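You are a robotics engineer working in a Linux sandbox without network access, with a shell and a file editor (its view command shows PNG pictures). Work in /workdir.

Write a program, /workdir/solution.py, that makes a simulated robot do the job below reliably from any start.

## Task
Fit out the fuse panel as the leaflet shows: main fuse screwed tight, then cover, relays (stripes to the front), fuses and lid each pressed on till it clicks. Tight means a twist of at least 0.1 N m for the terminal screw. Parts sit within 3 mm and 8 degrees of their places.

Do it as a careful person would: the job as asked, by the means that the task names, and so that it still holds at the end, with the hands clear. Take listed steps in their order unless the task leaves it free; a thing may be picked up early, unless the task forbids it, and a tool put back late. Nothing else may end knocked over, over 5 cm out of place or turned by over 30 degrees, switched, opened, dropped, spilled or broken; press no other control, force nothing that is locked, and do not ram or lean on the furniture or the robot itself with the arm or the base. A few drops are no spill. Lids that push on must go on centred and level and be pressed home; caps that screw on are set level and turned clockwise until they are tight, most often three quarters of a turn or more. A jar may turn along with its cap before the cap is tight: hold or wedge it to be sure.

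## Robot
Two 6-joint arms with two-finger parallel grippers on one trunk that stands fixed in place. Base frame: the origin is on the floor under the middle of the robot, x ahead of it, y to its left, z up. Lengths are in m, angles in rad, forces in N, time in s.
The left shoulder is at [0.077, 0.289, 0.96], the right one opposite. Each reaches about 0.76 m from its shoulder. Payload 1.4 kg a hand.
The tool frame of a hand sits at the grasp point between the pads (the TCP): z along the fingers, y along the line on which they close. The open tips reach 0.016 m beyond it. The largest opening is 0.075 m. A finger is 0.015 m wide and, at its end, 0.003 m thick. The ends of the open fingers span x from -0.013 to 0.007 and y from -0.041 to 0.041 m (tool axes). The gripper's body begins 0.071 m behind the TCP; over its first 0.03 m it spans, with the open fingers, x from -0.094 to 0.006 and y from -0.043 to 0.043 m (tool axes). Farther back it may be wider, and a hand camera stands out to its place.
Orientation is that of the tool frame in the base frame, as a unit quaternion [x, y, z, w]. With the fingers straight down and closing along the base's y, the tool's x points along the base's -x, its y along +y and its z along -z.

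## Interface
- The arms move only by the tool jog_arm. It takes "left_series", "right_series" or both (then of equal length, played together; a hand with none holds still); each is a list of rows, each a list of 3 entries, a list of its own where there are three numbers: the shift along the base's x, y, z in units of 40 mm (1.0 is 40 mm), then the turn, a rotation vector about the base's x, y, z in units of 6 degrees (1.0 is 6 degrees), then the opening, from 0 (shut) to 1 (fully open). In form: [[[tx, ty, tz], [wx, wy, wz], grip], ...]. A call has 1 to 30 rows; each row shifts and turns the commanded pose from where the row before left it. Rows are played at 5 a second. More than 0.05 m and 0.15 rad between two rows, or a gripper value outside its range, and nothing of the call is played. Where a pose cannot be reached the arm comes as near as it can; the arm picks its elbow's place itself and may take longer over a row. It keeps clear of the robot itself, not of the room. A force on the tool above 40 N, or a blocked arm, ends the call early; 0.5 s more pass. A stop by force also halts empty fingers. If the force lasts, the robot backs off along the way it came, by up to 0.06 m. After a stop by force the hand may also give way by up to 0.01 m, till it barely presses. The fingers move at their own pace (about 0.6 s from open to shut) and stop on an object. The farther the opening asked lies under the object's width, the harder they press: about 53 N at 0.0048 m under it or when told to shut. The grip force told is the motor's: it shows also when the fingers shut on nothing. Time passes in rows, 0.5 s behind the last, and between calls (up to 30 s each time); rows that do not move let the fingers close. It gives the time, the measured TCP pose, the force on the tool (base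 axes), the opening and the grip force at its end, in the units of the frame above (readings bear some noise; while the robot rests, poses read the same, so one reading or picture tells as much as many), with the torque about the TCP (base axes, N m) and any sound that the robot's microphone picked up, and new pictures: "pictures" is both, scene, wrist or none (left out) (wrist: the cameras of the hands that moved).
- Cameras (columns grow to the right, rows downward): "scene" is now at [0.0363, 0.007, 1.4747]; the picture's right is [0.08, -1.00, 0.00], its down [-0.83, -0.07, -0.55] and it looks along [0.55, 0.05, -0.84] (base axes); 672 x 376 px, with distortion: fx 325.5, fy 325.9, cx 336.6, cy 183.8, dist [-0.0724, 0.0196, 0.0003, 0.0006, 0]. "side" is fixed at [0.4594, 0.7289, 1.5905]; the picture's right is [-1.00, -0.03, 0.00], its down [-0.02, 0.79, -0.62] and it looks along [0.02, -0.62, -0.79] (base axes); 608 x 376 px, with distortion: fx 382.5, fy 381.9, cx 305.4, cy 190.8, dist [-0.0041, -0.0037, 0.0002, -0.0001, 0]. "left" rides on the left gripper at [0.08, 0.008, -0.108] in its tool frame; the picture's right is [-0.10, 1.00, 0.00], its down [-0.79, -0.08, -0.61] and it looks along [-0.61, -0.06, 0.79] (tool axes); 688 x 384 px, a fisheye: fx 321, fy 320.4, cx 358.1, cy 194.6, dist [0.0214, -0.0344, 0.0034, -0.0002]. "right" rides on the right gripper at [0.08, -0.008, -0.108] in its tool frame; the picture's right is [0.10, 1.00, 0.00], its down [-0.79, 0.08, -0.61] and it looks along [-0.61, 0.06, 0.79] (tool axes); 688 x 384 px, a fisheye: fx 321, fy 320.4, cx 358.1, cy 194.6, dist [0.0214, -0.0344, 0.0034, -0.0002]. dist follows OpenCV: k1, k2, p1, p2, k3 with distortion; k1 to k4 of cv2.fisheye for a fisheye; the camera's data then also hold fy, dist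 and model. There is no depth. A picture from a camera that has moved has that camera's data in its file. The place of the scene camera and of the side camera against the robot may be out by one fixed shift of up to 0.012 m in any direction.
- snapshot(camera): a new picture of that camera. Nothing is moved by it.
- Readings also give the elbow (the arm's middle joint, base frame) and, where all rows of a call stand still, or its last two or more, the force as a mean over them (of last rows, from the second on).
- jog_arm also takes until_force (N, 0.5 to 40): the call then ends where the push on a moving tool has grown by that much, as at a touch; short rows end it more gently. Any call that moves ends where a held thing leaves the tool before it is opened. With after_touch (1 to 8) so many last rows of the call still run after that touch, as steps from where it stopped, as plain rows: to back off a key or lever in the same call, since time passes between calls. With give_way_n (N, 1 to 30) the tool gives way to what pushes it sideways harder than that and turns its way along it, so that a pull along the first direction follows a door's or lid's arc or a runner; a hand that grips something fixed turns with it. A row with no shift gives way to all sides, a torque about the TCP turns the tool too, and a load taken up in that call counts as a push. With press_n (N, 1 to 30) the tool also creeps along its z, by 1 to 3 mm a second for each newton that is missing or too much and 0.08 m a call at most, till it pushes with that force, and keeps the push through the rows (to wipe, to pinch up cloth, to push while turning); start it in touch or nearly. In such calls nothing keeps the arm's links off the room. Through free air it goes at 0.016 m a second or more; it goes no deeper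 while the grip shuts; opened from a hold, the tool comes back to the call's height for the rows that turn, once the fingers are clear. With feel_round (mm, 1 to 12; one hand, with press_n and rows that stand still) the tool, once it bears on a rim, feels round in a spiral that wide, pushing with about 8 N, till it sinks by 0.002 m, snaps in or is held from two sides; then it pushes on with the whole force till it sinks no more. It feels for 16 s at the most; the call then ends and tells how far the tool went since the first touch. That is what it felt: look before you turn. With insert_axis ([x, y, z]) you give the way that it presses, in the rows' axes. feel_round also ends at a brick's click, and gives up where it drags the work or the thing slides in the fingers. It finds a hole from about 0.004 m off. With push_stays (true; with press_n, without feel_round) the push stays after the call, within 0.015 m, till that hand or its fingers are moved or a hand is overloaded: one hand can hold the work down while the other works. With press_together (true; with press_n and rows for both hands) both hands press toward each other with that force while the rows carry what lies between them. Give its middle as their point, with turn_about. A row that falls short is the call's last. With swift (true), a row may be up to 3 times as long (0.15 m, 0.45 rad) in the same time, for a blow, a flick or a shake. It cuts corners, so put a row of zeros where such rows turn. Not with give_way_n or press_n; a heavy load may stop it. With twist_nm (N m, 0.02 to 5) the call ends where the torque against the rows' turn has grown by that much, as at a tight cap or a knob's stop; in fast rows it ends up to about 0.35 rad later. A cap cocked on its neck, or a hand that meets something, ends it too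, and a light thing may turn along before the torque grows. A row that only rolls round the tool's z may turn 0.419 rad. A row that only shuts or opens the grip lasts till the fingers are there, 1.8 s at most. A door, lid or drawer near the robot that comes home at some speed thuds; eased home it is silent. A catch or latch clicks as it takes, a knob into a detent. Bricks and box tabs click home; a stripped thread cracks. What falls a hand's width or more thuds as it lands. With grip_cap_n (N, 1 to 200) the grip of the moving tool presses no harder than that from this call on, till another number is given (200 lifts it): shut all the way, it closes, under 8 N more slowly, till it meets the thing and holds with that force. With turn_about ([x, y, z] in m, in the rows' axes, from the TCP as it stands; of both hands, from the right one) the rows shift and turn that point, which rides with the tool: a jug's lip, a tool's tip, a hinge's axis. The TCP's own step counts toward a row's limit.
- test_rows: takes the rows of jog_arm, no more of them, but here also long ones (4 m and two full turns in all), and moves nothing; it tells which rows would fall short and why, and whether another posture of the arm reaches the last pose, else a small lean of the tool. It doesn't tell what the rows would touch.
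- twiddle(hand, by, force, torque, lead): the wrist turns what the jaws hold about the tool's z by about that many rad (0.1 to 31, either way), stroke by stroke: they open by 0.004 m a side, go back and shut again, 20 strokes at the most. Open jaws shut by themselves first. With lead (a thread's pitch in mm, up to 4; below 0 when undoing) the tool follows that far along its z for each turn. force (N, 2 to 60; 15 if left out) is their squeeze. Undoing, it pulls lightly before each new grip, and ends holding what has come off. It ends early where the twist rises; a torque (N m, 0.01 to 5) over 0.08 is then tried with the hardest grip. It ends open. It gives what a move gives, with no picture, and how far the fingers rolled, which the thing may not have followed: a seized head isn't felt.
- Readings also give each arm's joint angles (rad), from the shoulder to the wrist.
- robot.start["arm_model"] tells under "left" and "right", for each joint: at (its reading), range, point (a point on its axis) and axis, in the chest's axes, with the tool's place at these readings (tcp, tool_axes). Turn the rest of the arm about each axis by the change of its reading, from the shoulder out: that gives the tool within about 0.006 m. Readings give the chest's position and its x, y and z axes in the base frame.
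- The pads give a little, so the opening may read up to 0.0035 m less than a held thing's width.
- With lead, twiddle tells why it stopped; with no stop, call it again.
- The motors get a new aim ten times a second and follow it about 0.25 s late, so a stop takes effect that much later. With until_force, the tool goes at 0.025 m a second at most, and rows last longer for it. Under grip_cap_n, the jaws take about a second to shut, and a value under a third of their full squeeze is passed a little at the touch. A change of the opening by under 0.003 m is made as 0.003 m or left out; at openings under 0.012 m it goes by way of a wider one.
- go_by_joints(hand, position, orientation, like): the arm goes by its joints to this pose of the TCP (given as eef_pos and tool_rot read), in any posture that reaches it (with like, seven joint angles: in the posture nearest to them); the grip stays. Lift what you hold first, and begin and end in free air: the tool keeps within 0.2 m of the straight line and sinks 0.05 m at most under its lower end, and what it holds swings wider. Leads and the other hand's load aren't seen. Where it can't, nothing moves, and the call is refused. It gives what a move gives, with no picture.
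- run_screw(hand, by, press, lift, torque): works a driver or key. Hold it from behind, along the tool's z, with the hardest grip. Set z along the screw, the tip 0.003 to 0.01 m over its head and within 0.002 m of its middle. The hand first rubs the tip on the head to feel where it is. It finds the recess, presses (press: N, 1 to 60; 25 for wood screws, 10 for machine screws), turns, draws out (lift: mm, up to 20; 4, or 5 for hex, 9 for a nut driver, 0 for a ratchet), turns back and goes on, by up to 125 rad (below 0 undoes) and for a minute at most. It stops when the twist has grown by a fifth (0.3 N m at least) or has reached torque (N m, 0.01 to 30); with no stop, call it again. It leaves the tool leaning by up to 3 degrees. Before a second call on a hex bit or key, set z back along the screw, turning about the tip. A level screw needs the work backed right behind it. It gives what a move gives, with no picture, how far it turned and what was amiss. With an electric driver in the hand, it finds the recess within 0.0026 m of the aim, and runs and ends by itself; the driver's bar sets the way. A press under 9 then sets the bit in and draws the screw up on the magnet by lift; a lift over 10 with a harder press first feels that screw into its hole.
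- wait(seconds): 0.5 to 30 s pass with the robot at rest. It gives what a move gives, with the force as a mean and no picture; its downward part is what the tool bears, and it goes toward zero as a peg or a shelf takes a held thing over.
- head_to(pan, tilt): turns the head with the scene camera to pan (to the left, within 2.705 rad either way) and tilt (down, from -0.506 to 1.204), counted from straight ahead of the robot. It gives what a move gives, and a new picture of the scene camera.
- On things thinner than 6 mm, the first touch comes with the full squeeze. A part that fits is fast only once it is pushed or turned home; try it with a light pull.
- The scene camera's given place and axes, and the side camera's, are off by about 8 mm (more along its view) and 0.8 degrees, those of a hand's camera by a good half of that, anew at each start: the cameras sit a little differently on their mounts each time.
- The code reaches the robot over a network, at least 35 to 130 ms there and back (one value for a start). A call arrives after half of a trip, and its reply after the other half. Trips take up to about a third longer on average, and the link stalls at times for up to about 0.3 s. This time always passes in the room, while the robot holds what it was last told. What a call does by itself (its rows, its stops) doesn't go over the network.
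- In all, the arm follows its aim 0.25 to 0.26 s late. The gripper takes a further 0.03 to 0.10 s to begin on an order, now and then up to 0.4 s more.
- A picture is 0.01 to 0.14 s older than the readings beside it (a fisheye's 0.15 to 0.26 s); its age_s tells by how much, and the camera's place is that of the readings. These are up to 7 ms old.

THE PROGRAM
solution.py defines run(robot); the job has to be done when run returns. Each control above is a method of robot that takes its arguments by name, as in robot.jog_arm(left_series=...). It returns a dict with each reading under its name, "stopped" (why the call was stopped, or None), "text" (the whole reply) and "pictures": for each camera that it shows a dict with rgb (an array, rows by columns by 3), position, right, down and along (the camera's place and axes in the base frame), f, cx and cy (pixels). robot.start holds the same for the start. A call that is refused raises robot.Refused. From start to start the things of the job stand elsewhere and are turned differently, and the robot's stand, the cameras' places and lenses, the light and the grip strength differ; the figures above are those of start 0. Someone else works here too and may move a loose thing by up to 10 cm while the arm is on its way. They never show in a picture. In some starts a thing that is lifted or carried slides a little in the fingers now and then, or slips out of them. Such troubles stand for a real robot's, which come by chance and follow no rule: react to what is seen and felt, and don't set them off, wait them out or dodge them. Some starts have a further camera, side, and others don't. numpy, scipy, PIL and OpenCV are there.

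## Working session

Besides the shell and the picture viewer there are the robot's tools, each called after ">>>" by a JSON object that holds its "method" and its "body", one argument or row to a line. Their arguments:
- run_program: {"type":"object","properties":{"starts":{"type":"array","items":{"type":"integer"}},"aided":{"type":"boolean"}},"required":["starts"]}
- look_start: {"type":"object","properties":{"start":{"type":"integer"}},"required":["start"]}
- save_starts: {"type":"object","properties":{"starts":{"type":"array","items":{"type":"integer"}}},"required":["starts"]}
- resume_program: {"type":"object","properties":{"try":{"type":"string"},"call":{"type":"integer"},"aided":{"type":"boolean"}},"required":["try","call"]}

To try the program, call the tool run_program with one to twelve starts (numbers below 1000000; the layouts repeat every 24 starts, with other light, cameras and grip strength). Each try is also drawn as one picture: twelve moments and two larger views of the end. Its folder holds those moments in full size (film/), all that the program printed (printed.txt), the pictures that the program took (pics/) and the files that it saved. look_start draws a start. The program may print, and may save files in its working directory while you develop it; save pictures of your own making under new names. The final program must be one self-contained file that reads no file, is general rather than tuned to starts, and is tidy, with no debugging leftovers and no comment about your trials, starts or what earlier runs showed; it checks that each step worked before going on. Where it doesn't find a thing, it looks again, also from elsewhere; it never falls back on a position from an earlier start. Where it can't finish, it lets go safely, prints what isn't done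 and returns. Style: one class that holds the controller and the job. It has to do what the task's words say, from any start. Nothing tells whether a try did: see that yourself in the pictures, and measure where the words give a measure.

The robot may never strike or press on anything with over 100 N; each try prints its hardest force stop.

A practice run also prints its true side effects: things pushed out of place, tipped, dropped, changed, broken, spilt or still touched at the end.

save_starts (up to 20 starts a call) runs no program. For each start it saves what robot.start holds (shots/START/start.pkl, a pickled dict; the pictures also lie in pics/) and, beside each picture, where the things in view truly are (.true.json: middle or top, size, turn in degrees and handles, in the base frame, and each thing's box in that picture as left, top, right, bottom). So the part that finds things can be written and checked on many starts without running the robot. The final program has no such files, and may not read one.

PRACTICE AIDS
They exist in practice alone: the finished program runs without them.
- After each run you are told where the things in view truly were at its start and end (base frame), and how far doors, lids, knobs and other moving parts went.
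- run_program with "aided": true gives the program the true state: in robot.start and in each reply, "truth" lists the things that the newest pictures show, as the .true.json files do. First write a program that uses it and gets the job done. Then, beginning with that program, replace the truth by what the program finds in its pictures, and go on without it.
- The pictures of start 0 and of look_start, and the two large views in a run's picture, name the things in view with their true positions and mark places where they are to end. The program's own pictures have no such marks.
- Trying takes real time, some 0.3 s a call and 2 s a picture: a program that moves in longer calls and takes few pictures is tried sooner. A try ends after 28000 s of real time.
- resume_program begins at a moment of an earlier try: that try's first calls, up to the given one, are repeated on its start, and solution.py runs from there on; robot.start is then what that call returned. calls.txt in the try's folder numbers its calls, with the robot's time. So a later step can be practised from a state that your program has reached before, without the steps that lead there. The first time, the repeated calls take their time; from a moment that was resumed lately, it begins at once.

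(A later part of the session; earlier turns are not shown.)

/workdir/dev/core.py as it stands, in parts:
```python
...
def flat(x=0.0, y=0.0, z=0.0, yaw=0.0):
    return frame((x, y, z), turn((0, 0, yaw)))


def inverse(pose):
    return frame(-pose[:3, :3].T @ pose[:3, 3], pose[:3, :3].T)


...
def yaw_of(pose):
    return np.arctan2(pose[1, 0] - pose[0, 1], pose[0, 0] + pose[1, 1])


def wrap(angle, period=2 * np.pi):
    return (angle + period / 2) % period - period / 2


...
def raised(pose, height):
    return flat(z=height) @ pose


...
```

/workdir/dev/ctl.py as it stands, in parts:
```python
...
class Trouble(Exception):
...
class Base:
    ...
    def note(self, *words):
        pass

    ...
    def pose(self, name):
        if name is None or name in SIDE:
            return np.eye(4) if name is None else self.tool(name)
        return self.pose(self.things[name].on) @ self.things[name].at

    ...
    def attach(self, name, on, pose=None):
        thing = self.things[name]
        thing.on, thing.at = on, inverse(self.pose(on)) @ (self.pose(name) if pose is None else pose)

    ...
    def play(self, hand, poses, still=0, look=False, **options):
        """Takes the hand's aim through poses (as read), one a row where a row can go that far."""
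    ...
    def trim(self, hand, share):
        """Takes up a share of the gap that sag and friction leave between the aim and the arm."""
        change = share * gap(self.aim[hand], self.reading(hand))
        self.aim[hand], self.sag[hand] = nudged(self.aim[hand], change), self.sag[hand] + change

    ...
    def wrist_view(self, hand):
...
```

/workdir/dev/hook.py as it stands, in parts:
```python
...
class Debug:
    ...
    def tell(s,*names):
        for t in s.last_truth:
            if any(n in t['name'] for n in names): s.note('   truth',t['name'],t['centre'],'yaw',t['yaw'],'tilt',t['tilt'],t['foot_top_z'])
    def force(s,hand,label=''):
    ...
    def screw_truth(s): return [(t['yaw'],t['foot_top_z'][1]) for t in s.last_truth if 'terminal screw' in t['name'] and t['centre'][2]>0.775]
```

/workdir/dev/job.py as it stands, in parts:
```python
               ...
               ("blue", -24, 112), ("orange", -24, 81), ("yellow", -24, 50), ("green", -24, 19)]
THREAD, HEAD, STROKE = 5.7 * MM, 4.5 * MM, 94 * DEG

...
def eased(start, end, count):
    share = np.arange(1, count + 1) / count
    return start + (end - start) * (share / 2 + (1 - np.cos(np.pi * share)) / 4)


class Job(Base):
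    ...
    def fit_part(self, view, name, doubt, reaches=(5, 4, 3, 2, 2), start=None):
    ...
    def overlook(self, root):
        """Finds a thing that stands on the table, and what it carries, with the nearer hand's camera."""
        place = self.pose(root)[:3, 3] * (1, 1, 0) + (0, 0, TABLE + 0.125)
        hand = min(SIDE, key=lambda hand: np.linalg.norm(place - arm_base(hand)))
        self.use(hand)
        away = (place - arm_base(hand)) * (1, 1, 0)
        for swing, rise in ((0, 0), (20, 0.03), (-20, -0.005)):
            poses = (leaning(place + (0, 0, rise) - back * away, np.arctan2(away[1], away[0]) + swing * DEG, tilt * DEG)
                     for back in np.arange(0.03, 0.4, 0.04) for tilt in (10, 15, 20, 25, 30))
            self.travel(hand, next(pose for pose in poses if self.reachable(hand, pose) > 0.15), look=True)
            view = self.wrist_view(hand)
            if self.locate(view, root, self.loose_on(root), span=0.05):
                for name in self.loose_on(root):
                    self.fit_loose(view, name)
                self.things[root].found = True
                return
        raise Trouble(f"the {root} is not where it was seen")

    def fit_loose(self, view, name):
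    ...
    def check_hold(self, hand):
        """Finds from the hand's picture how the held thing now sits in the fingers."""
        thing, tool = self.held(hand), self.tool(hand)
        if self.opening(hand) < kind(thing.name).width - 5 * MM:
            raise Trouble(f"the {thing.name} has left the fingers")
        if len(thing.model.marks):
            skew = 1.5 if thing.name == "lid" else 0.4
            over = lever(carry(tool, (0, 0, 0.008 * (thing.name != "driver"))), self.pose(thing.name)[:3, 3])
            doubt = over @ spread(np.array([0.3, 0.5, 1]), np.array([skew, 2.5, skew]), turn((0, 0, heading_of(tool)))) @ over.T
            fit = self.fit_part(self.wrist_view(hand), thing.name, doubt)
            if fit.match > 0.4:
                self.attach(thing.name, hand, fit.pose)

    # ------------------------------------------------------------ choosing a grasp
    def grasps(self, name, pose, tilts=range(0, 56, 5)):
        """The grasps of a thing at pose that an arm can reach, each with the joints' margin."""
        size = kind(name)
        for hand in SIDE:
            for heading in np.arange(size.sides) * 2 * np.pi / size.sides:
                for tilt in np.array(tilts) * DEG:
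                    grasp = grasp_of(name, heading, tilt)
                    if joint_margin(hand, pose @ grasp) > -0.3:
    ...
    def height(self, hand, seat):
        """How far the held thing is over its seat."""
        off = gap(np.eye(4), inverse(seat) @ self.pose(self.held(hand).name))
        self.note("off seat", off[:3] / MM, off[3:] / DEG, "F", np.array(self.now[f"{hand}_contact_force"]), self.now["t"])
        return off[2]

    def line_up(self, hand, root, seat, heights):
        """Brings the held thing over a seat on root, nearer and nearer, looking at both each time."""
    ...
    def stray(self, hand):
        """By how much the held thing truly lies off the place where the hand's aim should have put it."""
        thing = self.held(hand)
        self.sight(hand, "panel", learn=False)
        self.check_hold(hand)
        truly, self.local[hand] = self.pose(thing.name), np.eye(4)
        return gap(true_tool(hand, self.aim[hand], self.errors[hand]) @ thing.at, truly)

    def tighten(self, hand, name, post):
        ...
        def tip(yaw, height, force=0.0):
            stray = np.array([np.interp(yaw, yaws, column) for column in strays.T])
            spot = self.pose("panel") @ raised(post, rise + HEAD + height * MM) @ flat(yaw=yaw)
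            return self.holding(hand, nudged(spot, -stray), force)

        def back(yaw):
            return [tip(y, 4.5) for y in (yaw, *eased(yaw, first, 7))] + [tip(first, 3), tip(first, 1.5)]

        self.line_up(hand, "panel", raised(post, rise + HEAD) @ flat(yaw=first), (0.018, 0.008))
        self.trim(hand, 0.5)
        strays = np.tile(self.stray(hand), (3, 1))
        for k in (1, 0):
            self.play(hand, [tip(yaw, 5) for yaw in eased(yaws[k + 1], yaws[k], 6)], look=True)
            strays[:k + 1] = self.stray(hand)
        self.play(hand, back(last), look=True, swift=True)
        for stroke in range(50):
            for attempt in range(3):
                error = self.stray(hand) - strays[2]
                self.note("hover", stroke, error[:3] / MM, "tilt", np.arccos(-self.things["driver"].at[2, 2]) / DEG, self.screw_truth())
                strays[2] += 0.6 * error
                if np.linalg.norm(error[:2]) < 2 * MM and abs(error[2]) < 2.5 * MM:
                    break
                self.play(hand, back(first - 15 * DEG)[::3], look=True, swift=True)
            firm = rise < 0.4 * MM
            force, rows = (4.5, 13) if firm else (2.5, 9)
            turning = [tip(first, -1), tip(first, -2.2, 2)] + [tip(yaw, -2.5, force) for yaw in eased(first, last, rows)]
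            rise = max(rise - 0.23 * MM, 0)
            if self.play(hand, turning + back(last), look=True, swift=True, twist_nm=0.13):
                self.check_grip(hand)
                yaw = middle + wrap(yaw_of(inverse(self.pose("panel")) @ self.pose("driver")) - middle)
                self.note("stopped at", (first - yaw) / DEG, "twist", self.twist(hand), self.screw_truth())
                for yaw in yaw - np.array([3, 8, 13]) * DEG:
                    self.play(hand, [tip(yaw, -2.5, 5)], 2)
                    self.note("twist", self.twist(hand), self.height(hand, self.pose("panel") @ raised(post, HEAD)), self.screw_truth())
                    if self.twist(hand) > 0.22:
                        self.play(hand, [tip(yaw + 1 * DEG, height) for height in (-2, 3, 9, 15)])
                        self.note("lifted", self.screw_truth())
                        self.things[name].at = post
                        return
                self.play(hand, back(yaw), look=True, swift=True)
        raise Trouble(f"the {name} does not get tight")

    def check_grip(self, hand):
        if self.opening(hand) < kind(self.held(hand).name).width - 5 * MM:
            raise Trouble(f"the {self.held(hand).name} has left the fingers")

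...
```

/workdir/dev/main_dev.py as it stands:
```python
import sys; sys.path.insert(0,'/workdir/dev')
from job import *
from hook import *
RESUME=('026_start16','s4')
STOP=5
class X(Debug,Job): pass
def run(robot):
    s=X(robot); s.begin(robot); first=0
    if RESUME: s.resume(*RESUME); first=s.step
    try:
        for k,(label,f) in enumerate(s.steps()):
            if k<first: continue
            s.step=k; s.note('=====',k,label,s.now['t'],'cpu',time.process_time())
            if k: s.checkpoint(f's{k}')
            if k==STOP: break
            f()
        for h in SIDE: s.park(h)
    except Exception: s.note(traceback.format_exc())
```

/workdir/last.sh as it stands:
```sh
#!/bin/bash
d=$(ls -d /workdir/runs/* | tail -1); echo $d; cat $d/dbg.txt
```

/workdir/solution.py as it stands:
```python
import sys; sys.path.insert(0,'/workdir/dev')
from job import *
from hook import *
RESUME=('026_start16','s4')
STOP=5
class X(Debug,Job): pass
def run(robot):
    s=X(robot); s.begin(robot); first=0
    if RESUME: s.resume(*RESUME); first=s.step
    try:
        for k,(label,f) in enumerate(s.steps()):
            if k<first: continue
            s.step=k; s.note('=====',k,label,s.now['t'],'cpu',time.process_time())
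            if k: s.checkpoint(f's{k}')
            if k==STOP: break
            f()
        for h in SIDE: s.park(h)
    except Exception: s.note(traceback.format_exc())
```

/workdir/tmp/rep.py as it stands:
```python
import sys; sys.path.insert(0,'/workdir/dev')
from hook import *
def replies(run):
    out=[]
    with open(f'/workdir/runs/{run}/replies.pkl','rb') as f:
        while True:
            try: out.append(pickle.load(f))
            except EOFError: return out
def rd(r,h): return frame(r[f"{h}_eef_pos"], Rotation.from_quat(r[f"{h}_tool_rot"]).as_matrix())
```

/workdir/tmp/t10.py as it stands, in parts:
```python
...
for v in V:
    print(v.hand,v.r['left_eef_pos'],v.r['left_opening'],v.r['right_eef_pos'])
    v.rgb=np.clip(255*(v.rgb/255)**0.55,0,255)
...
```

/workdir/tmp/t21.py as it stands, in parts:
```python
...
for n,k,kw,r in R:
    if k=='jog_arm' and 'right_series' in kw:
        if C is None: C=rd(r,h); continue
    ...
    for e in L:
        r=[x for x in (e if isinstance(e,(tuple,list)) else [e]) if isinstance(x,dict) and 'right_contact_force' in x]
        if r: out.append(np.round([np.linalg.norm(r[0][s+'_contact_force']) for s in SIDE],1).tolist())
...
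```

```bash
cd /workdir && ./last.sh | awk '/hover/{f=1} !(f&&/locate panel|fit driver/)' | cut -c1-190
```

```text
/workdir/runs/031_start16
[46] ===== 4 tightening 93.60 cpu 0.36
[46] CHECKPOINT s4 call 46 t 93.60 real 0.0013
[46] travel room 29.62 lift 0.0750
[47] locate stand 0.63 85 [-12.72  10.15   0.79] [-0.00 -0.16 -2.12]
[47] fit driver 0.57 46 [-0.38 -0.79 -0.60] [ 0.70 -0.48  6.32]
[47] fit driver 0.53 42 [-0.30 -0.55 -0.46] [ 0.77 -0.46  6.89]
[47] fit driver 0.41 32 [-0.14 -0.27  0.16] [ 0.96 -0.43 -3.18]
[47] pick driver right tilt 30.00 heading -91.78 margin 0.53
[47] travel room 31.35 lift 0.0300
[48] locate stand 0.87 62 [1.61 1.79 1.82] [-0.10 -0.11  0.24]
[49] locate stand 0.67 82 [ 0.97 -0.51  0.47] [-0.15 -0.00 -0.75]
[50] hold driver [0.55 0.26 0.46] [-0.00 -0.15 -0.27]
[51] shut t 111.50 tip [ -66.95 -414.14   34.01] F [-0.75  0.19  1.00] M [0.00 0.02 0.00] open 33.80 52.90
[52] strokes 128.00 from 74.05
[52] travel room 23.05 lift 0.0300
[53] locate panel 0.76 231 [-2.16  2.50  1.15] [0.30 0.20 0.16]
[53] fit driver 0.65 98 [-1.64  0.26 -0.42] [0.05 1.29 0.01]
[53] off seat [ 0.98  1.39 17.20] [ 0.02  0.72 -0.24] F [0.10 0.30 0.00] 120.90
[54] locate panel 0.83 260 [-0.90  1.09  0.50] [0.08 0.05 0.07]
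[54] fit driver 0.65 97 [-0.11 -0.07 -0.13] [-0.06  0.06  0.01]
[54] off seat [ 0.21 -0.40  9.09] [-0.25  0.07 -0.02] F [0.20 0.70 0.10] 122.00
[54] locate panel 0.83 258 [-0.67  0.76  0.32] [0.03 0.02 0.06]
[54] fit driver 0.67 99 [-0.02 -0.02 -0.03] [-0.02 -0.01  0.01]
[55] locate panel 0.88 344 [-1.50  1.22  0.30] [0.08 0.13 0.09]
[55] fit driver 0.60 94 [0.06 0.02 0.10] [ 0.11 -0.04 -0.01]
[56] locate panel 0.93 137 [-0.75  1.04  0.59] [ 0.19  0.07 -0.03]
[56] fit driver 0.61 95 [-0.11  0.12  0.01] [ 0.19  0.10 -0.01]
[57] locate panel 0.81 254 [-0.20  0.85  0.39] [ 0.03  0.01 -0.04]
[57] fit driver 0.63 98 [ 0.18 -0.07 -0.07] [-0.09 -0.15  0.01]
[57] hover 0 [-0.61 -0.15 -0.33] tilt 28.89 [(-98.0, 0.796), (-146.0, 0.795)]
[58] hover 1 [-0.05  1.54  1.10] tilt 29.02 [(-98.0, 0.796), (163.0, 0.795)]
[59] hover 2 [ 0.54 -0.16 -0.31] tilt 29.66 [(-98.0, 0.796), (90.0, 0.795)]
[60] hover 3 [-0.07 -0.12 -0.36] tilt 29.75 [(-98.0, 0.796), (-6.0, 0.795)]
[61] hover 4 [-0.37 -0.12  0.59] tilt 30.21 [(-98.0, 0.796), (-101.0, 0.795)]
[62] hover 5 [ 0.25  0.17 -0.00] tilt 30.38 [(-98.0, 0.796), (167.0, 0.794)]
[63] hover 6 [-0.31 -0.50 -0.57] tilt 30.50 [(-98.0, 0.796), (76.0, 0.794)]
[64] hover 7 [0.95 0.26 0.22] tilt 30.54 [(-98.0, 0.796), (-14.0, 0.794)]
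[65] hover 8 [-0.13  0.15 -0.25] tilt 30.67 [(-98.0, 0.796), (-104.0, 0.793)]
[66] hover 9 [-0.24  0.49  0.05] tilt 30.87 [(-98.0, 0.796), (166.0, 0.793)]
[67] hover 10 [-0.19 -0.25 -0.60] tilt 31.18 [(-98.0, 0.796), (75.0, 0.793)]
[68] hover 11 [-0.17 -0.04 -0.30] tilt 31.35 [(-98.0, 0.796), (-13.0, 0.793)]
[69] hover 12 [ 0.43 -0.53  0.30] tilt 31.32 [(-98.0, 0.796), (-104.0, 0.792)]
[70] hover 13 [ 0.71  0.64 -0.53] tilt 31.57 [(-98.0, 0.796), (168.0, 0.792)]
[71] hover 14 [ 0.15  0.41 -0.58] tilt 31.60 [(-98.0, 0.796), (76.0, 0.792)]
[72] hover 15 [0.98 0.19 0.21] tilt 31.93 [(-98.0, 0.796), (-15.0, 0.792)]
[73] hover 16 [-0.02  0.24 -0.72] tilt 32.02 [(-98.0, 0.796), (-105.0, 0.791)]
[74] hover 17 [0.09 0.24 0.92] tilt 32.10 [(-98.0, 0.796), (167.0, 0.791)]
[75] hover 18 [-0.68 -0.01  0.81] tilt 32.28 [(-98.0, 0.796), (76.0, 0.791)]
[76] hover 19 [ 0.17 -0.63 -0.06] tilt 32.47 [(-98.0, 0.796), (-12.0, 0.791)]
[77] hover 20 [0.48 0.30 0.19] tilt 32.70 [(-98.0, 0.796), (-101.0, 0.791)]
[78] hover 21 [ 0.15 -0.11  1.15] tilt 32.92 [(-98.0, 0.796), (169.0, 0.79)]
[79] hover 22 [0.67 0.08 0.15] tilt 32.77 [(-98.0, 0.796), (79.0, 0.79)]
[80] hover 23 [-0.16 -0.26 -0.14] tilt 33.09 [(-98.0, 0.796), (-11.0, 0.79)]
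[81] hover 24 [ 0.06  0.00 -0.16] tilt 33.11 [(-98.0, 0.796), (-100.0, 0.79)]
[82]    << jog_arm 275.40 stopped in row 5 (right hand): the torque grew by the amount asked; the commanded pose is now the measured one stopped in row 5 (right hand): the torque grew by the
[82] stopped at 2.77 twist -0.0300 [(-98.0, 0.796), (-105.0, 0.79)]
[83] off seat [-1.26  1.03 -3.32] [   0.73   -0.18 -111.38] F [-1.10 -1.90  5.70] 276.60
[83] twist 0.0406 -0.0033 [(-98.0, 0.796), (-105.0, 0.79)]
[84] off seat [-1.21  0.72 -3.37] [   1.15   -0.62 -114.58] F [ 0.10 -1.30  6.50] 277.80
[84] twist 0.40 -0.0034 [(-98.0, 0.796), (-107.0, 0.79)]
[85] lifted [(-98.0, 0.796), (-107.0, 0.79)]
[85] CHECKPOINT tight0 call 85 t 279.20 real 694.50
[85] strokes 128.00 from 77.25
[85] travel room 34.63 lift 0.0300
[86] off seat [ 1.83  1.52 22.41] [ 0.28  0.09 -0.64] F [ 0.70 -0.40 -0.20] 281.40
[87] off seat [ 0.57 -0.53  8.58] [-0.06  0.16 -0.26] F [ 0.70 -1.10 -0.70] 282.80
[90] hover 0 [-1.02  2.91  1.06] tilt 33.13 [(-98.0, 0.796), (-107.0, 0.79)]
[91] hover 0 [-0.53  0.20 -0.83] tilt 33.25 [(-98.0, 0.796), (-107.0, 0.79)]
[92] hover 1 [-0.13 -0.35  0.29] tilt 33.34 [(172.0, 0.795), (-107.0, 0.79)]
[93] hover 2 [0.32 1.06 0.16] tilt 33.39 [(81.0, 0.795), (-107.0, 0.79)]
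[94] hover 3 [-0.19  0.49 -0.43] tilt 33.65 [(-8.0, 0.795), (-107.0, 0.79)]
[95] hover 4 [0.28 0.47 0.17] tilt 33.67 [(-98.0, 0.795), (-107.0, 0.79)]
[96] hover 5 [-0.01  0.59  0.61] tilt 33.75 [(172.0, 0.794), (-107.0, 0.79)]
[97] hover 6 [-0.52  0.09 -1.13] tilt 33.96 [(81.0, 0.794), (-107.0, 0.79)]
[98] hover 7 [-0.19  0.44 -0.22] tilt 34.13 [(-9.0, 0.794), (-107.0, 0.79)]
[99] hover 8 [-0.30  1.18  1.32] tilt 34.17 [(-98.0, 0.794), (-107.0, 0.79)]
[100] hover 9 [ 0.27 -0.69 -0.56] tilt 34.31 [(171.0, 0.793), (-107.0, 0.79)]
[101] hover 10 [ 0.63  0.01 -0.46] tilt 34.35 [(81.0, 0.793), (-107.0, 0.79)]
[102] hover 11 [ 0.15  0.03 -0.39] tilt 34.35 [(-9.0, 0.793), (-107.0, 0.79)]
[103] hover 12 [ 1.10  0.05 -0.20] tilt 34.59 [(-99.0, 0.793), (-107.0, 0.79)]
[104] hover 13 [-1.32 -0.43  0.61] tilt 34.74 [(170.0, 0.792), (-107.0, 0.79)]
[105] hover 14 [-0.45 -0.09 -0.48] tilt 34.73 [(80.0, 0.792), (-107.0, 0.79)]
[106] hover 15 [-0.41  0.42 -0.21] tilt 34.99 [(-11.0, 0.792), (-107.0, 0.79)]
[107] hover 16 [1.23 0.14 0.36] tilt 34.91 [(-100.0, 0.792), (-107.0, 0.79)]
[108] hover 17 [-0.37 -0.97 -0.17] tilt 35.07 [(171.0, 0.791), (-107.0, 0.79)]
[109] hover 18 [-0.81 -0.07 -0.03] tilt 35.12 [(81.0, 0.791), (-107.0, 0.79)]
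[110] hover 19 [ 0.47  0.48 -0.17] tilt 35.36 [(-9.0, 0.791), (-107.0, 0.79)]
[111] hover 20 [-0.28  0.23  0.61] tilt 35.58 [(-99.0, 0.791), (-107.0, 0.79)]
[112] hover 21 [0.62 0.19 0.47] tilt 35.73 [(171.0, 0.79), (-107.0, 0.79)]
[113] hover 22 [0.50 0.40 0.36] tilt 35.66 [(82.0, 0.79), (-107.0, 0.79)]
[114] hover 23 [-0.91 -0.18  0.96] tilt 35.77 [(-9.0, 0.79), (-107.0, 0.79)]
[115] hover 24 [0.73 0.32 0.62] tilt 35.93 [(-98.0, 0.79), (-107.0, 0.79)]
[116] hover 25 [-0.62 -0.87  0.02] tilt 35.45 [(177.0, 0.79), (-107.0, 0.79)]
[117] hover 26 [0.72 0.12 0.00] tilt 34.90 [(176.0, 0.79), (-107.0, 0.79)]
[118] hover 27 [-0.35 -0.28  0.34] tilt 34.04 [(175.0, 0.79), (-107.0, 0.79)]
[119] hover 28 [0.74 0.95 0.23] tilt 35.23 [(130.0, 0.79), (-107.0, 0.79)]
[120]    << jog_arm 458.40 stopped in row 11 (right hand): the torque grew by the amount asked; the commanded pose is now the measured one stopped in row 11 (right hand): the torque grew by 
[120] stopped at 51.19 twist 0.0515 [(121.0, 0.79), (-107.0, 0.79)]
[121] off seat [-1.15 -1.50 -4.83] [  -0.19   -0.11 -157.97] F [0.30 0.30 5.20] 459.60
[121] twist 0.21 -0.0048 [(121.0, 0.79), (-107.0, 0.79)]
[122] off seat [-0.63 -1.54 -4.74] [   0.40   -1.65 -158.50] F [-0.20 -3.30  3.40] 460.80
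[122] twist 1.12 -0.0047 [(121.0, 0.79), (-107.0, 0.79)]
[123]    << jog_arm 462.40 stopped in row 4 (right hand): the force on the tool passed its limit at 42 N (the readings are from after the stop); the commanded pose is now the measured one st
[123] lifted [(121.0, 0.79), (-107.0, 0.79)]
[123] CHECKPOINT tight1 call 123 t 462.40 real 1522.87
[123] travel room 28.40 lift 0.0300
[124]    << jog_arm 468.60  stops so far: 1, the hardest at 42 N
[124] locate stand 0.96 68 [0.41 0.14 1.34] [-0.06 -0.03  0.68]
[124] off seat [-4.37  1.30 50.35] [ 0.61  4.17 -1.62] F [ 0.40  0.30 -0.60] 468.60
[125]    << jog_arm 469.90  stops so far: 1, the hardest at 42 N
[125] locate stand 0.88 92 [-0.67 -1.06  0.79] [-0.03  0.00 -0.12]
[125] off seat [-4.38 -1.39 38.56] [ 0.20  4.43 -0.50] F [ 0.10  0.60 -1.50] 469.90
[126]    << jog_arm 471.70  stops so far: 1, the hardest at 42 N
[126] off seat [-2.45  0.32 26.85] [-0.02  0.32 -0.59] F [ 0.60  0.30 -0.10] 471.70
[126] off seat [-2.45  0.32 26.85] [-0.02  0.32 -0.59] F [ 0.60  0.30 -0.10] 471.70
[127]    << jog_arm 473.30  stops so far: 1, the hardest at 42 N
[127] off seat [-1.90 -0.86 -0.10] [-0.06  0.40 -0.42] F [-0.10 -1.00  1.10] 473.30
[128]    << jog_arm 474.20  stops so far: 1, the hardest at 42 N
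[129]    << jog_arm 475.80  stops so far: 1, the hardest at 42 N
[129] ===== 5 cover 475.80 cpu 30.41
[129] CHECKPOINT s5 call 129 t 475.80 real 1565.88
[129] travel room 28.16 lift 0.0150
[130]    << jog_arm 480.10  stops so far: 1, the hardest at 42 N
```

```bash
cd /workdir && cut -c1-200 runs/025_start16/dbg.txt | tail -26; cut -c1-200 runs/023_start16/dbg.txt | tail -16; cut -c1-200 runs/024_start16/dbg.txt | tail -22; cd tmp; cat > t3.py <<'EOF'
from rep import *
for n,k,kw,r in replies('031_start16'):
    if n in (81,82,83,84,85,115,116,117,118,119,120,121,122,123): print(n,len(kw['right_series']),r['t'],r['right_ft_torque'],r['right_contact_force'],r.get('right_mean force'),r['right_eef_pos'],[l for l in r['text'].split('\n') if 'heard' in l], [(t['yaw'],t['foot_top_z'],t['tilt']) for t in r.get('truth') or [] if 'screw' in t['name']])
EOF
python t3.py
```

```text
[171] fit driver 0.73 90 [ 0.66 -0.03  0.03] [-0.06 -0.52  0.01]
[171] over 318.70 tip [ 0.22 -2.79 -3.42] yaw 87.71 lean [0.45 1.33] F [ 0.13 -0.07 -0.83] tw -0.0207 [(-30.0, 0.79, 0)]
[172] down 320.30 tip [-0.86  0.91 -7.90] yaw 87.70 lean [ 0.47 -0.07] F [ 0.10 -1.30  8.00] tw 0.0394 [(-30.0, 0.79, 0)]
[173] turned 321.90 tip [-0.98  1.81 -9.33] yaw 69.88 lean [ 0.52 -0.34] F [-0.05 -1.51  7.77] tw 0.0278 [(-28.0, 0.79, 0)]
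[173] CHECKPOINT entered call 173 t 321.90 real 19.50
[174] to 65 323.10 tip [-0.60  1.21 -9.71] yaw 65.23 lean [ 0.44 -0.32] F [-0.28 -1.15  7.48] tw 0.0089 [(-33.0, 0.79, 0)]
[175] to 60 324.20 tip [-0.60  1.85 -9.68] yaw 59.97 lean [ 0.31 -0.19] F [-0.40 -1.50  7.12] tw 0.0286 [(-38.0, 0.79, 0)]
[176] to 55 325.40 tip [-0.81  1.88 -9.82] yaw 55.06 lean [ 0.54 -0.15] F [-0.47 -1.38  7.21] tw -0.0314 [(-43.0, 0.79, 0)]
[177] to 50 326.60 tip [-0.28  1.55 -9.81] yaw 50.25 lean [ 0.37 -0.19] F [-0.61 -1.71  8.38] tw -0.0032 [(-48.0, 0.79, 0)]
[178] to 45 327.70 tip [-0.18  1.45 -9.96] yaw 45.02 lean [ 0.23 -0.17] F [-1.87 -1.49  7.79] tw 0.0038 [(-53.0, 0.79, 0)]
[179] to 40 328.90 tip [  0.08   1.33 -10.22] yaw 40.27 lean [0.06 0.02] F [-1.79 -1.90  8.73] tw 0.0304 [(-58.0, 0.79, 0)]
[180] to 35 330.10 tip [  0.33   1.39 -10.25] yaw 35.41 lean [-0.07  0.02] F [-1.95 -1.15  7.70] tw -0.0063 [(-63.0, 0.79, 0)]
[181] to 30 331.20 tip [  0.53   1.24 -10.08] yaw 30.18 lean [-0.04 -0.15] F [-0.66 -0.82  6.82] tw -0.0019 [(-68.0, 0.79, 0)]
[182] to 25 332.40 tip [  0.99   0.67 -10.00] yaw 25.41 lean [-0.13  0.25] F [-0.85 -0.59  4.99] tw 0.0494 [(-72.0, 0.79, 0)]
[183] to 20 333.60 tip [  0.71   1.17 -10.30] yaw 20.29 lean [-0.17  0.07] F [-0.81 -0.94  6.48] tw 0.0470 [(-72.0, 0.79, 0)]
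[184] to 15 334.80 tip [  0.73   0.86 -10.01] yaw 15.49 lean [0.05 0.22] F [-0.82 -1.33  3.74] tw 0.0636 [(-75.0, 0.79, 0)]
[185] to 10 335.90 tip [ 1.07  0.30 -9.88] yaw 10.63 lean [-0.22  0.39] F [-0.08 -0.34  4.64] tw 0.13 [(-80.0, 0.79, 0)]
[186] to 5 337.10 tip [ 1.18  0.41 -9.85] yaw 5.86 lean [-0.16  0.52] F [-0.89 -1.45  3.85] tw 0.14 [(-84.0, 0.79, 0)]
[187] to 0 338.30 tip [ 0.97  0.46 -9.79] yaw 1.25 lean [-0.02  0.60] F [-0.11 -1.31  4.07] tw 0.21 [(-89.0, 0.79, 0)]
[188] to -5 339.50 tip [ 1.17 -0.02 -9.66] yaw -3.41 lean [0.08 0.53] F [-0.59 -1.68  4.28] tw 0.28 [(-94.0, 0.79, 0)]
[189] to -10 340.60 tip [ 1.33 -0.30 -9.75] yaw -8.41 lean [-0.02  1.06] F [-1.17 -2.21  4.91] tw 0.38 [(-99.0, 0.79, 0)]
[190] to -15 341.80 tip [ 1.29 -0.13 -9.55] yaw -13.47 lean [0.23 0.91] F [-0.17 -2.25  3.95] tw 0.41 [(-103.0, 0.79, 0)]
[191] to -20 343.00 tip [ 1.28 -0.56 -9.25] yaw -18.25 lean [0.37 1.19] F [-0.07 -2.20  4.42] tw 0.51 [(-108.0, 0.79, 0)]
[192] back 344.60 tip [  1.84  -0.95 -10.00] yaw -1.65 lean [-0.44 -0.30] F [0.00 1.12 5.35] tw -0.30 [(-101.0, 0.79, 0)]
[193] locate panel 0.61 75 [-1.13 -0.77 -1.04] [-0.11  0.11  0.04]
[193] fit driver 0.71 83 [1.12 0.02 0.01] [ 0.02 -0.86 -0.00]
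[172] to 28 320.60 tip [ 1.62  1.29 -8.98] yaw 28.51 lean [-0.08  0.04] F [-1.44 -0.79  6.40] tw 0.0206 [(-30.0, 0.79, 0)]
[173] to 24 321.80 tip [ 1.59  1.57 -9.20] yaw 24.15 lean [ 0.00 -0.31] F [-1.94 -1.13  7.67] tw -0.0010 [(-30.0, 0.79, 0)]
[174] to 20 323.00 tip [ 1.67  1.15 -8.99] yaw 20.51 lean [-0.36 -0.01] F [-1.20 -0.58  8.04] tw -0.0001 [(-30.0, 0.79, 0)]
[175] to 16 324.10 tip [ 1.85  1.61 -9.03] yaw 16.16 lean [-0.20 -0.24] F [-1.26 -0.76  4.26] tw 0.0281 [(-30.0, 0.79, 0)]
[176] to 12 325.30 tip [ 1.99  1.17 -8.95] yaw 12.35 lean [-0.10  0.05] F [-0.68 -0.82  4.24] tw -0.0046 [(-30.0, 0.79, 0)]
[177] to 8 326.50 tip [ 1.81  1.09 -8.92] yaw 8.14 lean [-0.41  0.08] F [-0.75 -0.76  4.16] tw 0.0261 [(-30.0, 0.79, 0)]
[178] to 4 327.60 tip [ 2.00  0.72 -8.91] yaw 4.19 lean [-0.20 -0.09] F [-2.22 -1.53  5.77] tw 0.0005 [(-30.0, 0.79, 0)]
[179] to 0 328.80 tip [ 2.60  0.12 -9.21] yaw 0.19 lean [-0.40  0.34] F [-2.65 -1.29  7.57] tw -0.0189 [(-30.0, 0.79, 0)]
[180] to -4 330.00 tip [ 1.99  0.59 -8.70] yaw -3.70 lean [-0.23  0.07] F [-0.98 -0.33  6.98] tw 0.0378 [(-30.0, 0.79, 0)]
[181] to -8 331.10 tip [ 2.44 -0.08 -8.49] yaw -7.92 lean [-0.39  0.16] F [-0.89 -1.29  4.13] tw -0.0007 [(-30.0, 0.79, 0)]
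[182] to -12 332.30 tip [ 2.30  0.11 -8.41] yaw -11.93 lean [-0.46  0.10] F [-1.35 -0.88  5.72] tw 0.0020 [(-30.0, 0.79, 0)]
[183] to -16 333.50 tip [ 2.12  0.18 -8.52] yaw -16.02 lean [-0.45  0.15] F [-1.10 -1.29  4.82] tw -0.0007 [(-30.0, 0.79, 0)]
[184] to -20 334.70 tip [ 2.08  0.21 -9.24] yaw -19.78 lean [-0.38  0.25] F [-0.85 -1.64  4.42] tw -0.0230 [(-29.0, 0.79, 0)]
[185] to -24 335.80 tip [ 2.36 -0.13 -9.23] yaw -23.87 lean [-0.28  0.18] F [-0.33 -1.54  3.21] tw -0.0122 [(-33.0, 0.79, 0)]
[186] locate panel 0.45 25 [-0.22  1.22 -0.52] [0.07 0.02 0.02]
[186] fit driver 0.73 86 [ 2.30 -0.02  0.04] [-0.04 -1.75  0.00]
[169] Traceback (most recent call last):
  File "solution.py", line 21, in run
    s.play(h,[aim(top+4.5,70),aim(top+4.5,79),aim(top+4.5,A),aim(top+2,A)]); see(); say('over')
    ~~~~~~^^^^^^^^^^^^^^^^^^^^^^^^^^^^^^^^^^^^^^^^^^^^^^^^^^^^^^^^^^^^^^^^^
  File "/workdir/dev/ctl.py", line 99, in play
    self.now = self.robot.jog_arm(**{f"{hand}_series": batch}, **options, **({} if rows else pictures))
               ~~~~~~~~~~~~~~~~~~^^^^^^^^^^^^^^^^^^^^^^^^^^^^^^^^^^^^^^^^^^^^^^^^^^^^^^^^^^^^^^^^^^^^^^
  File "/workdir/dev/hook.py", line 9, in g
    r=f(**kw)
           ~~~~~~~~~~~~^^
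Refused: row 2 steps farther than a row can; nothing moved

81 22 273.7 [-0.03, -0.02, -0.04] [-0.3, -0.1, -0.7] None [0.4936, -0.1062, 0.8586] [] [(-98.0, [0.78, 0.796], 0), (-100.0, [0.774, 0.79], 0)]
82 26 275.4 [-0.02, -0.03, -0.03] [-2.1, -1.0, 0.2] None [0.4922, -0.1055, 0.8549] [] [(-98.0, [0.78, 0.796], 0), (-105.0, [0.774, 0.79], 0)]
83 3 276.6 [-0.03, 0.02, 0.04] [-1.1, -1.9, 5.7] [-0.93, -1.19, 5.97] [0.4913, -0.1054, 0.8536] [] [(-98.0, [0.78, 0.796], 0), (-105.0, [0.774, 0.79], 0)]
84 3 277.8 [-0.04, 0.02, 0.4] [0.1, -1.3, 6.5] [0.93, -1.0, 6.74] [0.4909, -0.1056, 0.8533] [] [(-98.0, [0.78, 0.796], 0), (-107.0, [0.774, 0.79], 0)]
85 4 279.2 [0.03, -0.04, 0.04] [0.4, -0.3, -1.4] None [0.4913, -0.1048, 0.8677] [] [(-98.0, [0.78, 0.796], 0), (-107.0, [0.774, 0.79], 0)]
115 22 428.3 [0.01, 0.01, 0.02] [0.2, -0.2, -0.5] None [0.4434, -0.1055, 0.8601] [] [(-98.0, [0.774, 0.79], 0), (-107.0, [0.774, 0.79], 0)]
116 26 434.4 [-0.01, 0.02, -0.03] [0.8, 0.1, -0.9] None [0.4423, -0.1071, 0.859] [] [(177.0, [0.774, 0.79], 0), (-107.0, [0.774, 0.79], 0)]
117 26 440.9 [0.0, -0.02, 0.0] [-0.1, 0.3, -1.1] None [0.4436, -0.1061, 0.8593] [] [(176.0, [0.774, 0.79], 0), (-107.0, [0.774, 0.79], 0)]
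118 26 446.9 [0.03, -0.01, 0.0] [0.3, 0.7, 0.0] None [0.4421, -0.1067, 0.86] [] [(175.0, [0.774, 0.79], 0), (-107.0, [0.774, 0.79], 0)]
119 26 453.4 [0.01, 0.01, -0.01] [-0.3, 0.2, -0.1] None [0.4432, -0.1057, 0.86] [] [(130.0, [0.774, 0.79], 0), (-107.0, [0.774, 0.79], 0)]
120 26 458.4 [-0.05, 0.08, 0.05] [0.1, -1.2, 2.9] None [0.4425, -0.1046, 0.8536] [] [(121.0, [0.774, 0.79], 0), (-107.0, [0.774, 0.79], 0)]
121 3 459.6 [-0.1, 0.07, 0.21] [0.3, 0.3, 5.2] [0.94, 0.27, 4.86] [0.4429, -0.1094, 0.8525] [] [(121.0, [0.774, 0.79], 0), (-107.0, [0.774, 0.79], 0)]
122 3 460.8 [-0.07, -0.03, 1.12] [-0.2, -3.3, 3.4] [0.53, -2.04, 1.97] [0.4427, -0.1083, 0.8526] [] [(121.0, [0.774, 0.79], 0), (-107.0, [0.774, 0.79], 0)]
123 4 462.4 [-0.01, 0.03, -0.01] [0.6, 0.0, -2.1] None [0.4357, -0.109, 0.8547] [] [(121.0, [0.774, 0.79], 0), (-107.0, [0.774, 0.79], 0)]
```

```bash
cd /workdir && python - <<'EOF'
p='dev/job.py'; s=open(p).read()
a=s.index('        def back(yaw):'); b=s.index('    def check_grip(')
s=s[:a]+'''        def back(yaw):
            return [tip(y, 4.5) for y in (yaw, *eased(yaw, first, 7))] + [tip(first, 3), tip(first, 1.5)]

        self.line_up(hand, "panel", raised(post, rise + HEAD) @ flat(yaw=first), (0.018, 0.008))
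        self.trim(hand, 0.5)
        strays = np.tile(self.stray(hand), (3, 1))
        for k in (1, 0):
            self.play(hand, [tip(yaw, 5) for yaw in eased(yaws[k + 1], yaws[k], 6)], look=True)
            strays[:k + 1] = self.stray(hand)
        idle = [self.twist(hand)]
        self.play(hand, back(last), look=True, swift=True)
        for stroke in range(45):
            for attempt in range(3):
                error = self.stray(hand) - strays[2]
                self.note("hover", stroke, error[:3] / MM, "tilt", np.arccos(-self.things["driver"].at[2, 2]) / DEG, self.screw_truth())
                strays[2] += 0.6 * error
                if np.linalg.norm(error[:2]) < 2 * MM and abs(error[2]) < 2.5 * MM:
                    break
                self.play(hand, back(first - 15 * DEG)[::3], look=True, swift=True)
            force, rows = (3.5, 12) if rise < 0.7 * MM else (2.5, 9)
            turning = [tip(first - 1 * DEG, -1), tip(first - 2 * DEG, -2.2, 2)]
            turning += [tip(yaw, -2.5, force) for yaw in eased(first - 2 * DEG, last, rows)]
            stopped = self.play(hand, turning, swift=True, twist_nm=0.15)
            self.check_grip(hand)
            yaw = middle + wrap(yaw_of(inverse(self.pose("panel")) @ self.pose("driver")) - middle) if stopped else last
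            self.note("turned", (first - yaw) / DEG, "twist", self.twist(hand), self.height(hand, self.pose("panel") @ raised(post, HEAD + rise)) / MM)
            for _ in range(5 if stopped else 0):
                if self.twist(hand) - np.median(idle) < TIGHT and yaw > last:
                    yaw -= 4 * DEG
                    self.play(hand, [tip(yaw, -2.5, 4.5)], 2)
                    self.note("twist", self.twist(hand), self.height(hand, self.pose("panel") @ raised(post, HEAD)), self.screw_truth())
            twist, rise = self.twist(hand) - np.median(idle), max(rise - 0.23 * MM, 0)
            idle.append(self.twist(hand))
            yaw += (2.5 + 4 * max(twist, 0)) * DEG
            if twist >= TIGHT and rise < 1.5 * MM:
                self.play(hand, [tip(yaw, height) for height in (-2.5, -2.5, 1, 6, 12, 18)])
                self.note("lifted", self.screw_truth())
                self.things[name].at = post
                return
            self.things[name].at = raised(post, rise)
            self.play(hand, [tip(yaw, -1)] * (2 if twist > 0.1 else 0) + back(yaw), look=True, swift=True)
        raise Trouble(f"the {name} does not get tight")

'''+s[b:]
s=s.replace("THREAD, HEAD, STROKE = 5.7 * MM, 4.5 * MM, 94 * DEG","THREAD, HEAD, STROKE, TIGHT = 5.7 * MM, 4.5 * MM, 98 * DEG, 0.22")
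old=s[s.index("            fit = self.fit_part(self.wrist_view(hand), thing.name, doubt)"):s.index("    # ------------------------------------------------------------ choosing a grasp")]
s=s.replace(old,'''            view = self.wrist_view(hand)
            fit = self.fit_part(view, thing.name, doubt)
            if fit.match < 0.55 or np.linalg.norm(gap(self.pose(thing.name), fit.pose)[:3]) > 2.5 * MM:
                fit = max(fit, self.fit_part(view, thing.name, 6 * doubt, (12, 9, 6, 4, 3, 2, 2)), key=lambda fit: fit.match)
            if fit.match > 0.4:
                self.attach(thing.name, hand, fit.pose)

''')
open(p,'w').write(s)
EOF
sed -i "s/^STOP=.*/STOP=None/; s/^RESUME=.*/RESUME=('026_start16','s2'); SKIP=(2,3,4)/; s/if k<first: continue/if k<first or k in SKIP: continue/" dev/main_dev.py; cp dev/main_dev.py solution.py
```

```text
(no output)
```

>>> {"method": "resume_program", "body": {
  "try": "026_start16",
  "call": 24,
  "aided": true
}}

```text
start 16: the program ran to its end; ended at 268 s after 122 calls; force stops 0; side effects: fuse is still touched; picture: runs/032_start16/film.png
truly, at the start (base frame, m): main fuse middle [0.581, -0.187, 0.763], turned -81.0 degrees; green fuse middle [0.44, 0.332, 0.771], turned -91.0 degrees; yellow fuse middle [0.393, 0.369, 0.771], turned -91.0 degrees; red fuse middle [0.391, 0.261, 0.771], turned -91.0 degrees; orange fuse middle [0.439, 0.296, 0.771], turned -91.0 degrees; blue fuse middle [0.392, 0.333, 0.771], turned -91.0 degrees; orange fuse middle [0.441, 0.368, 0.771], turned -91.0 degrees; yellow fuse middle [0.439, 0.26, 0.771], turned -91.0 degrees; green fuse middle [0.391, 0.297, 0.771], turned -91.0 degrees; blue relay middle [0.372, -0.259, 0.773], turned -172.0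 degrees; white relay middle [0.312, -0.206, 0.773], turned -82.0 degrees; white relay middle [0.363, -0.199, 0.773], turned -82.0 degrees; brown relay middle [0.32, -0.266, 0.773], turned 8.0 degrees; terminal screw middle [0.611, -0.241, 0.76], turned -81.0 degrees; terminal cover middle [0.571, -0.374, 0.755], turned 52.0 degrees; fuse panel lid middle [0.555, 0.327, 0.772], turned -95.0 degrees
truly, at the end (base frame, m): main fuse middle [0.465, -0.103, 0.787], turned -90.0 degrees; green fuse middle [0.489, 0.122, 0.775], turned -90.0 degrees; yellow fuse middle [0.393, 0.369, 0.771], turned -91.0 degrees; red fuse middle [0.391, 0.261, 0.771], turned -91.0 degrees; orange fuse middle [0.439, 0.296, 0.771], turned -91.0 degrees; blue fuse middle [0.392, 0.333, 0.771], turned -91.0 degrees; orange fuse middle [0.441, 0.368, 0.771], turned -91.0 degrees; yellow fuse middle [0.491, 0.091, 0.788], turned -90.0 degrees; green fuse middle [0.391, 0.297, 0.771], turned -91.0 degrees; blue relay middle [0.489, -0.014, 0.778], turned -91.0 degrees; white relay middle [0.441, -0.014, 0.778], turned -90.0 degrees; white relay middle [0.489, -0.06, 0.778], turned -90.0 degrees; brown relay middle [0.441, -0.06, 0.778], turned -90.0 degrees; terminal screw middle [0.568, -0.248, 0.76], turned -81.0 degrees; terminal screw middle [0.611, -0.241, 0.76], turned -81.0 degrees; terminal cover middle [0.465, -0.103, 0.785], turned 90.0 degrees
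```

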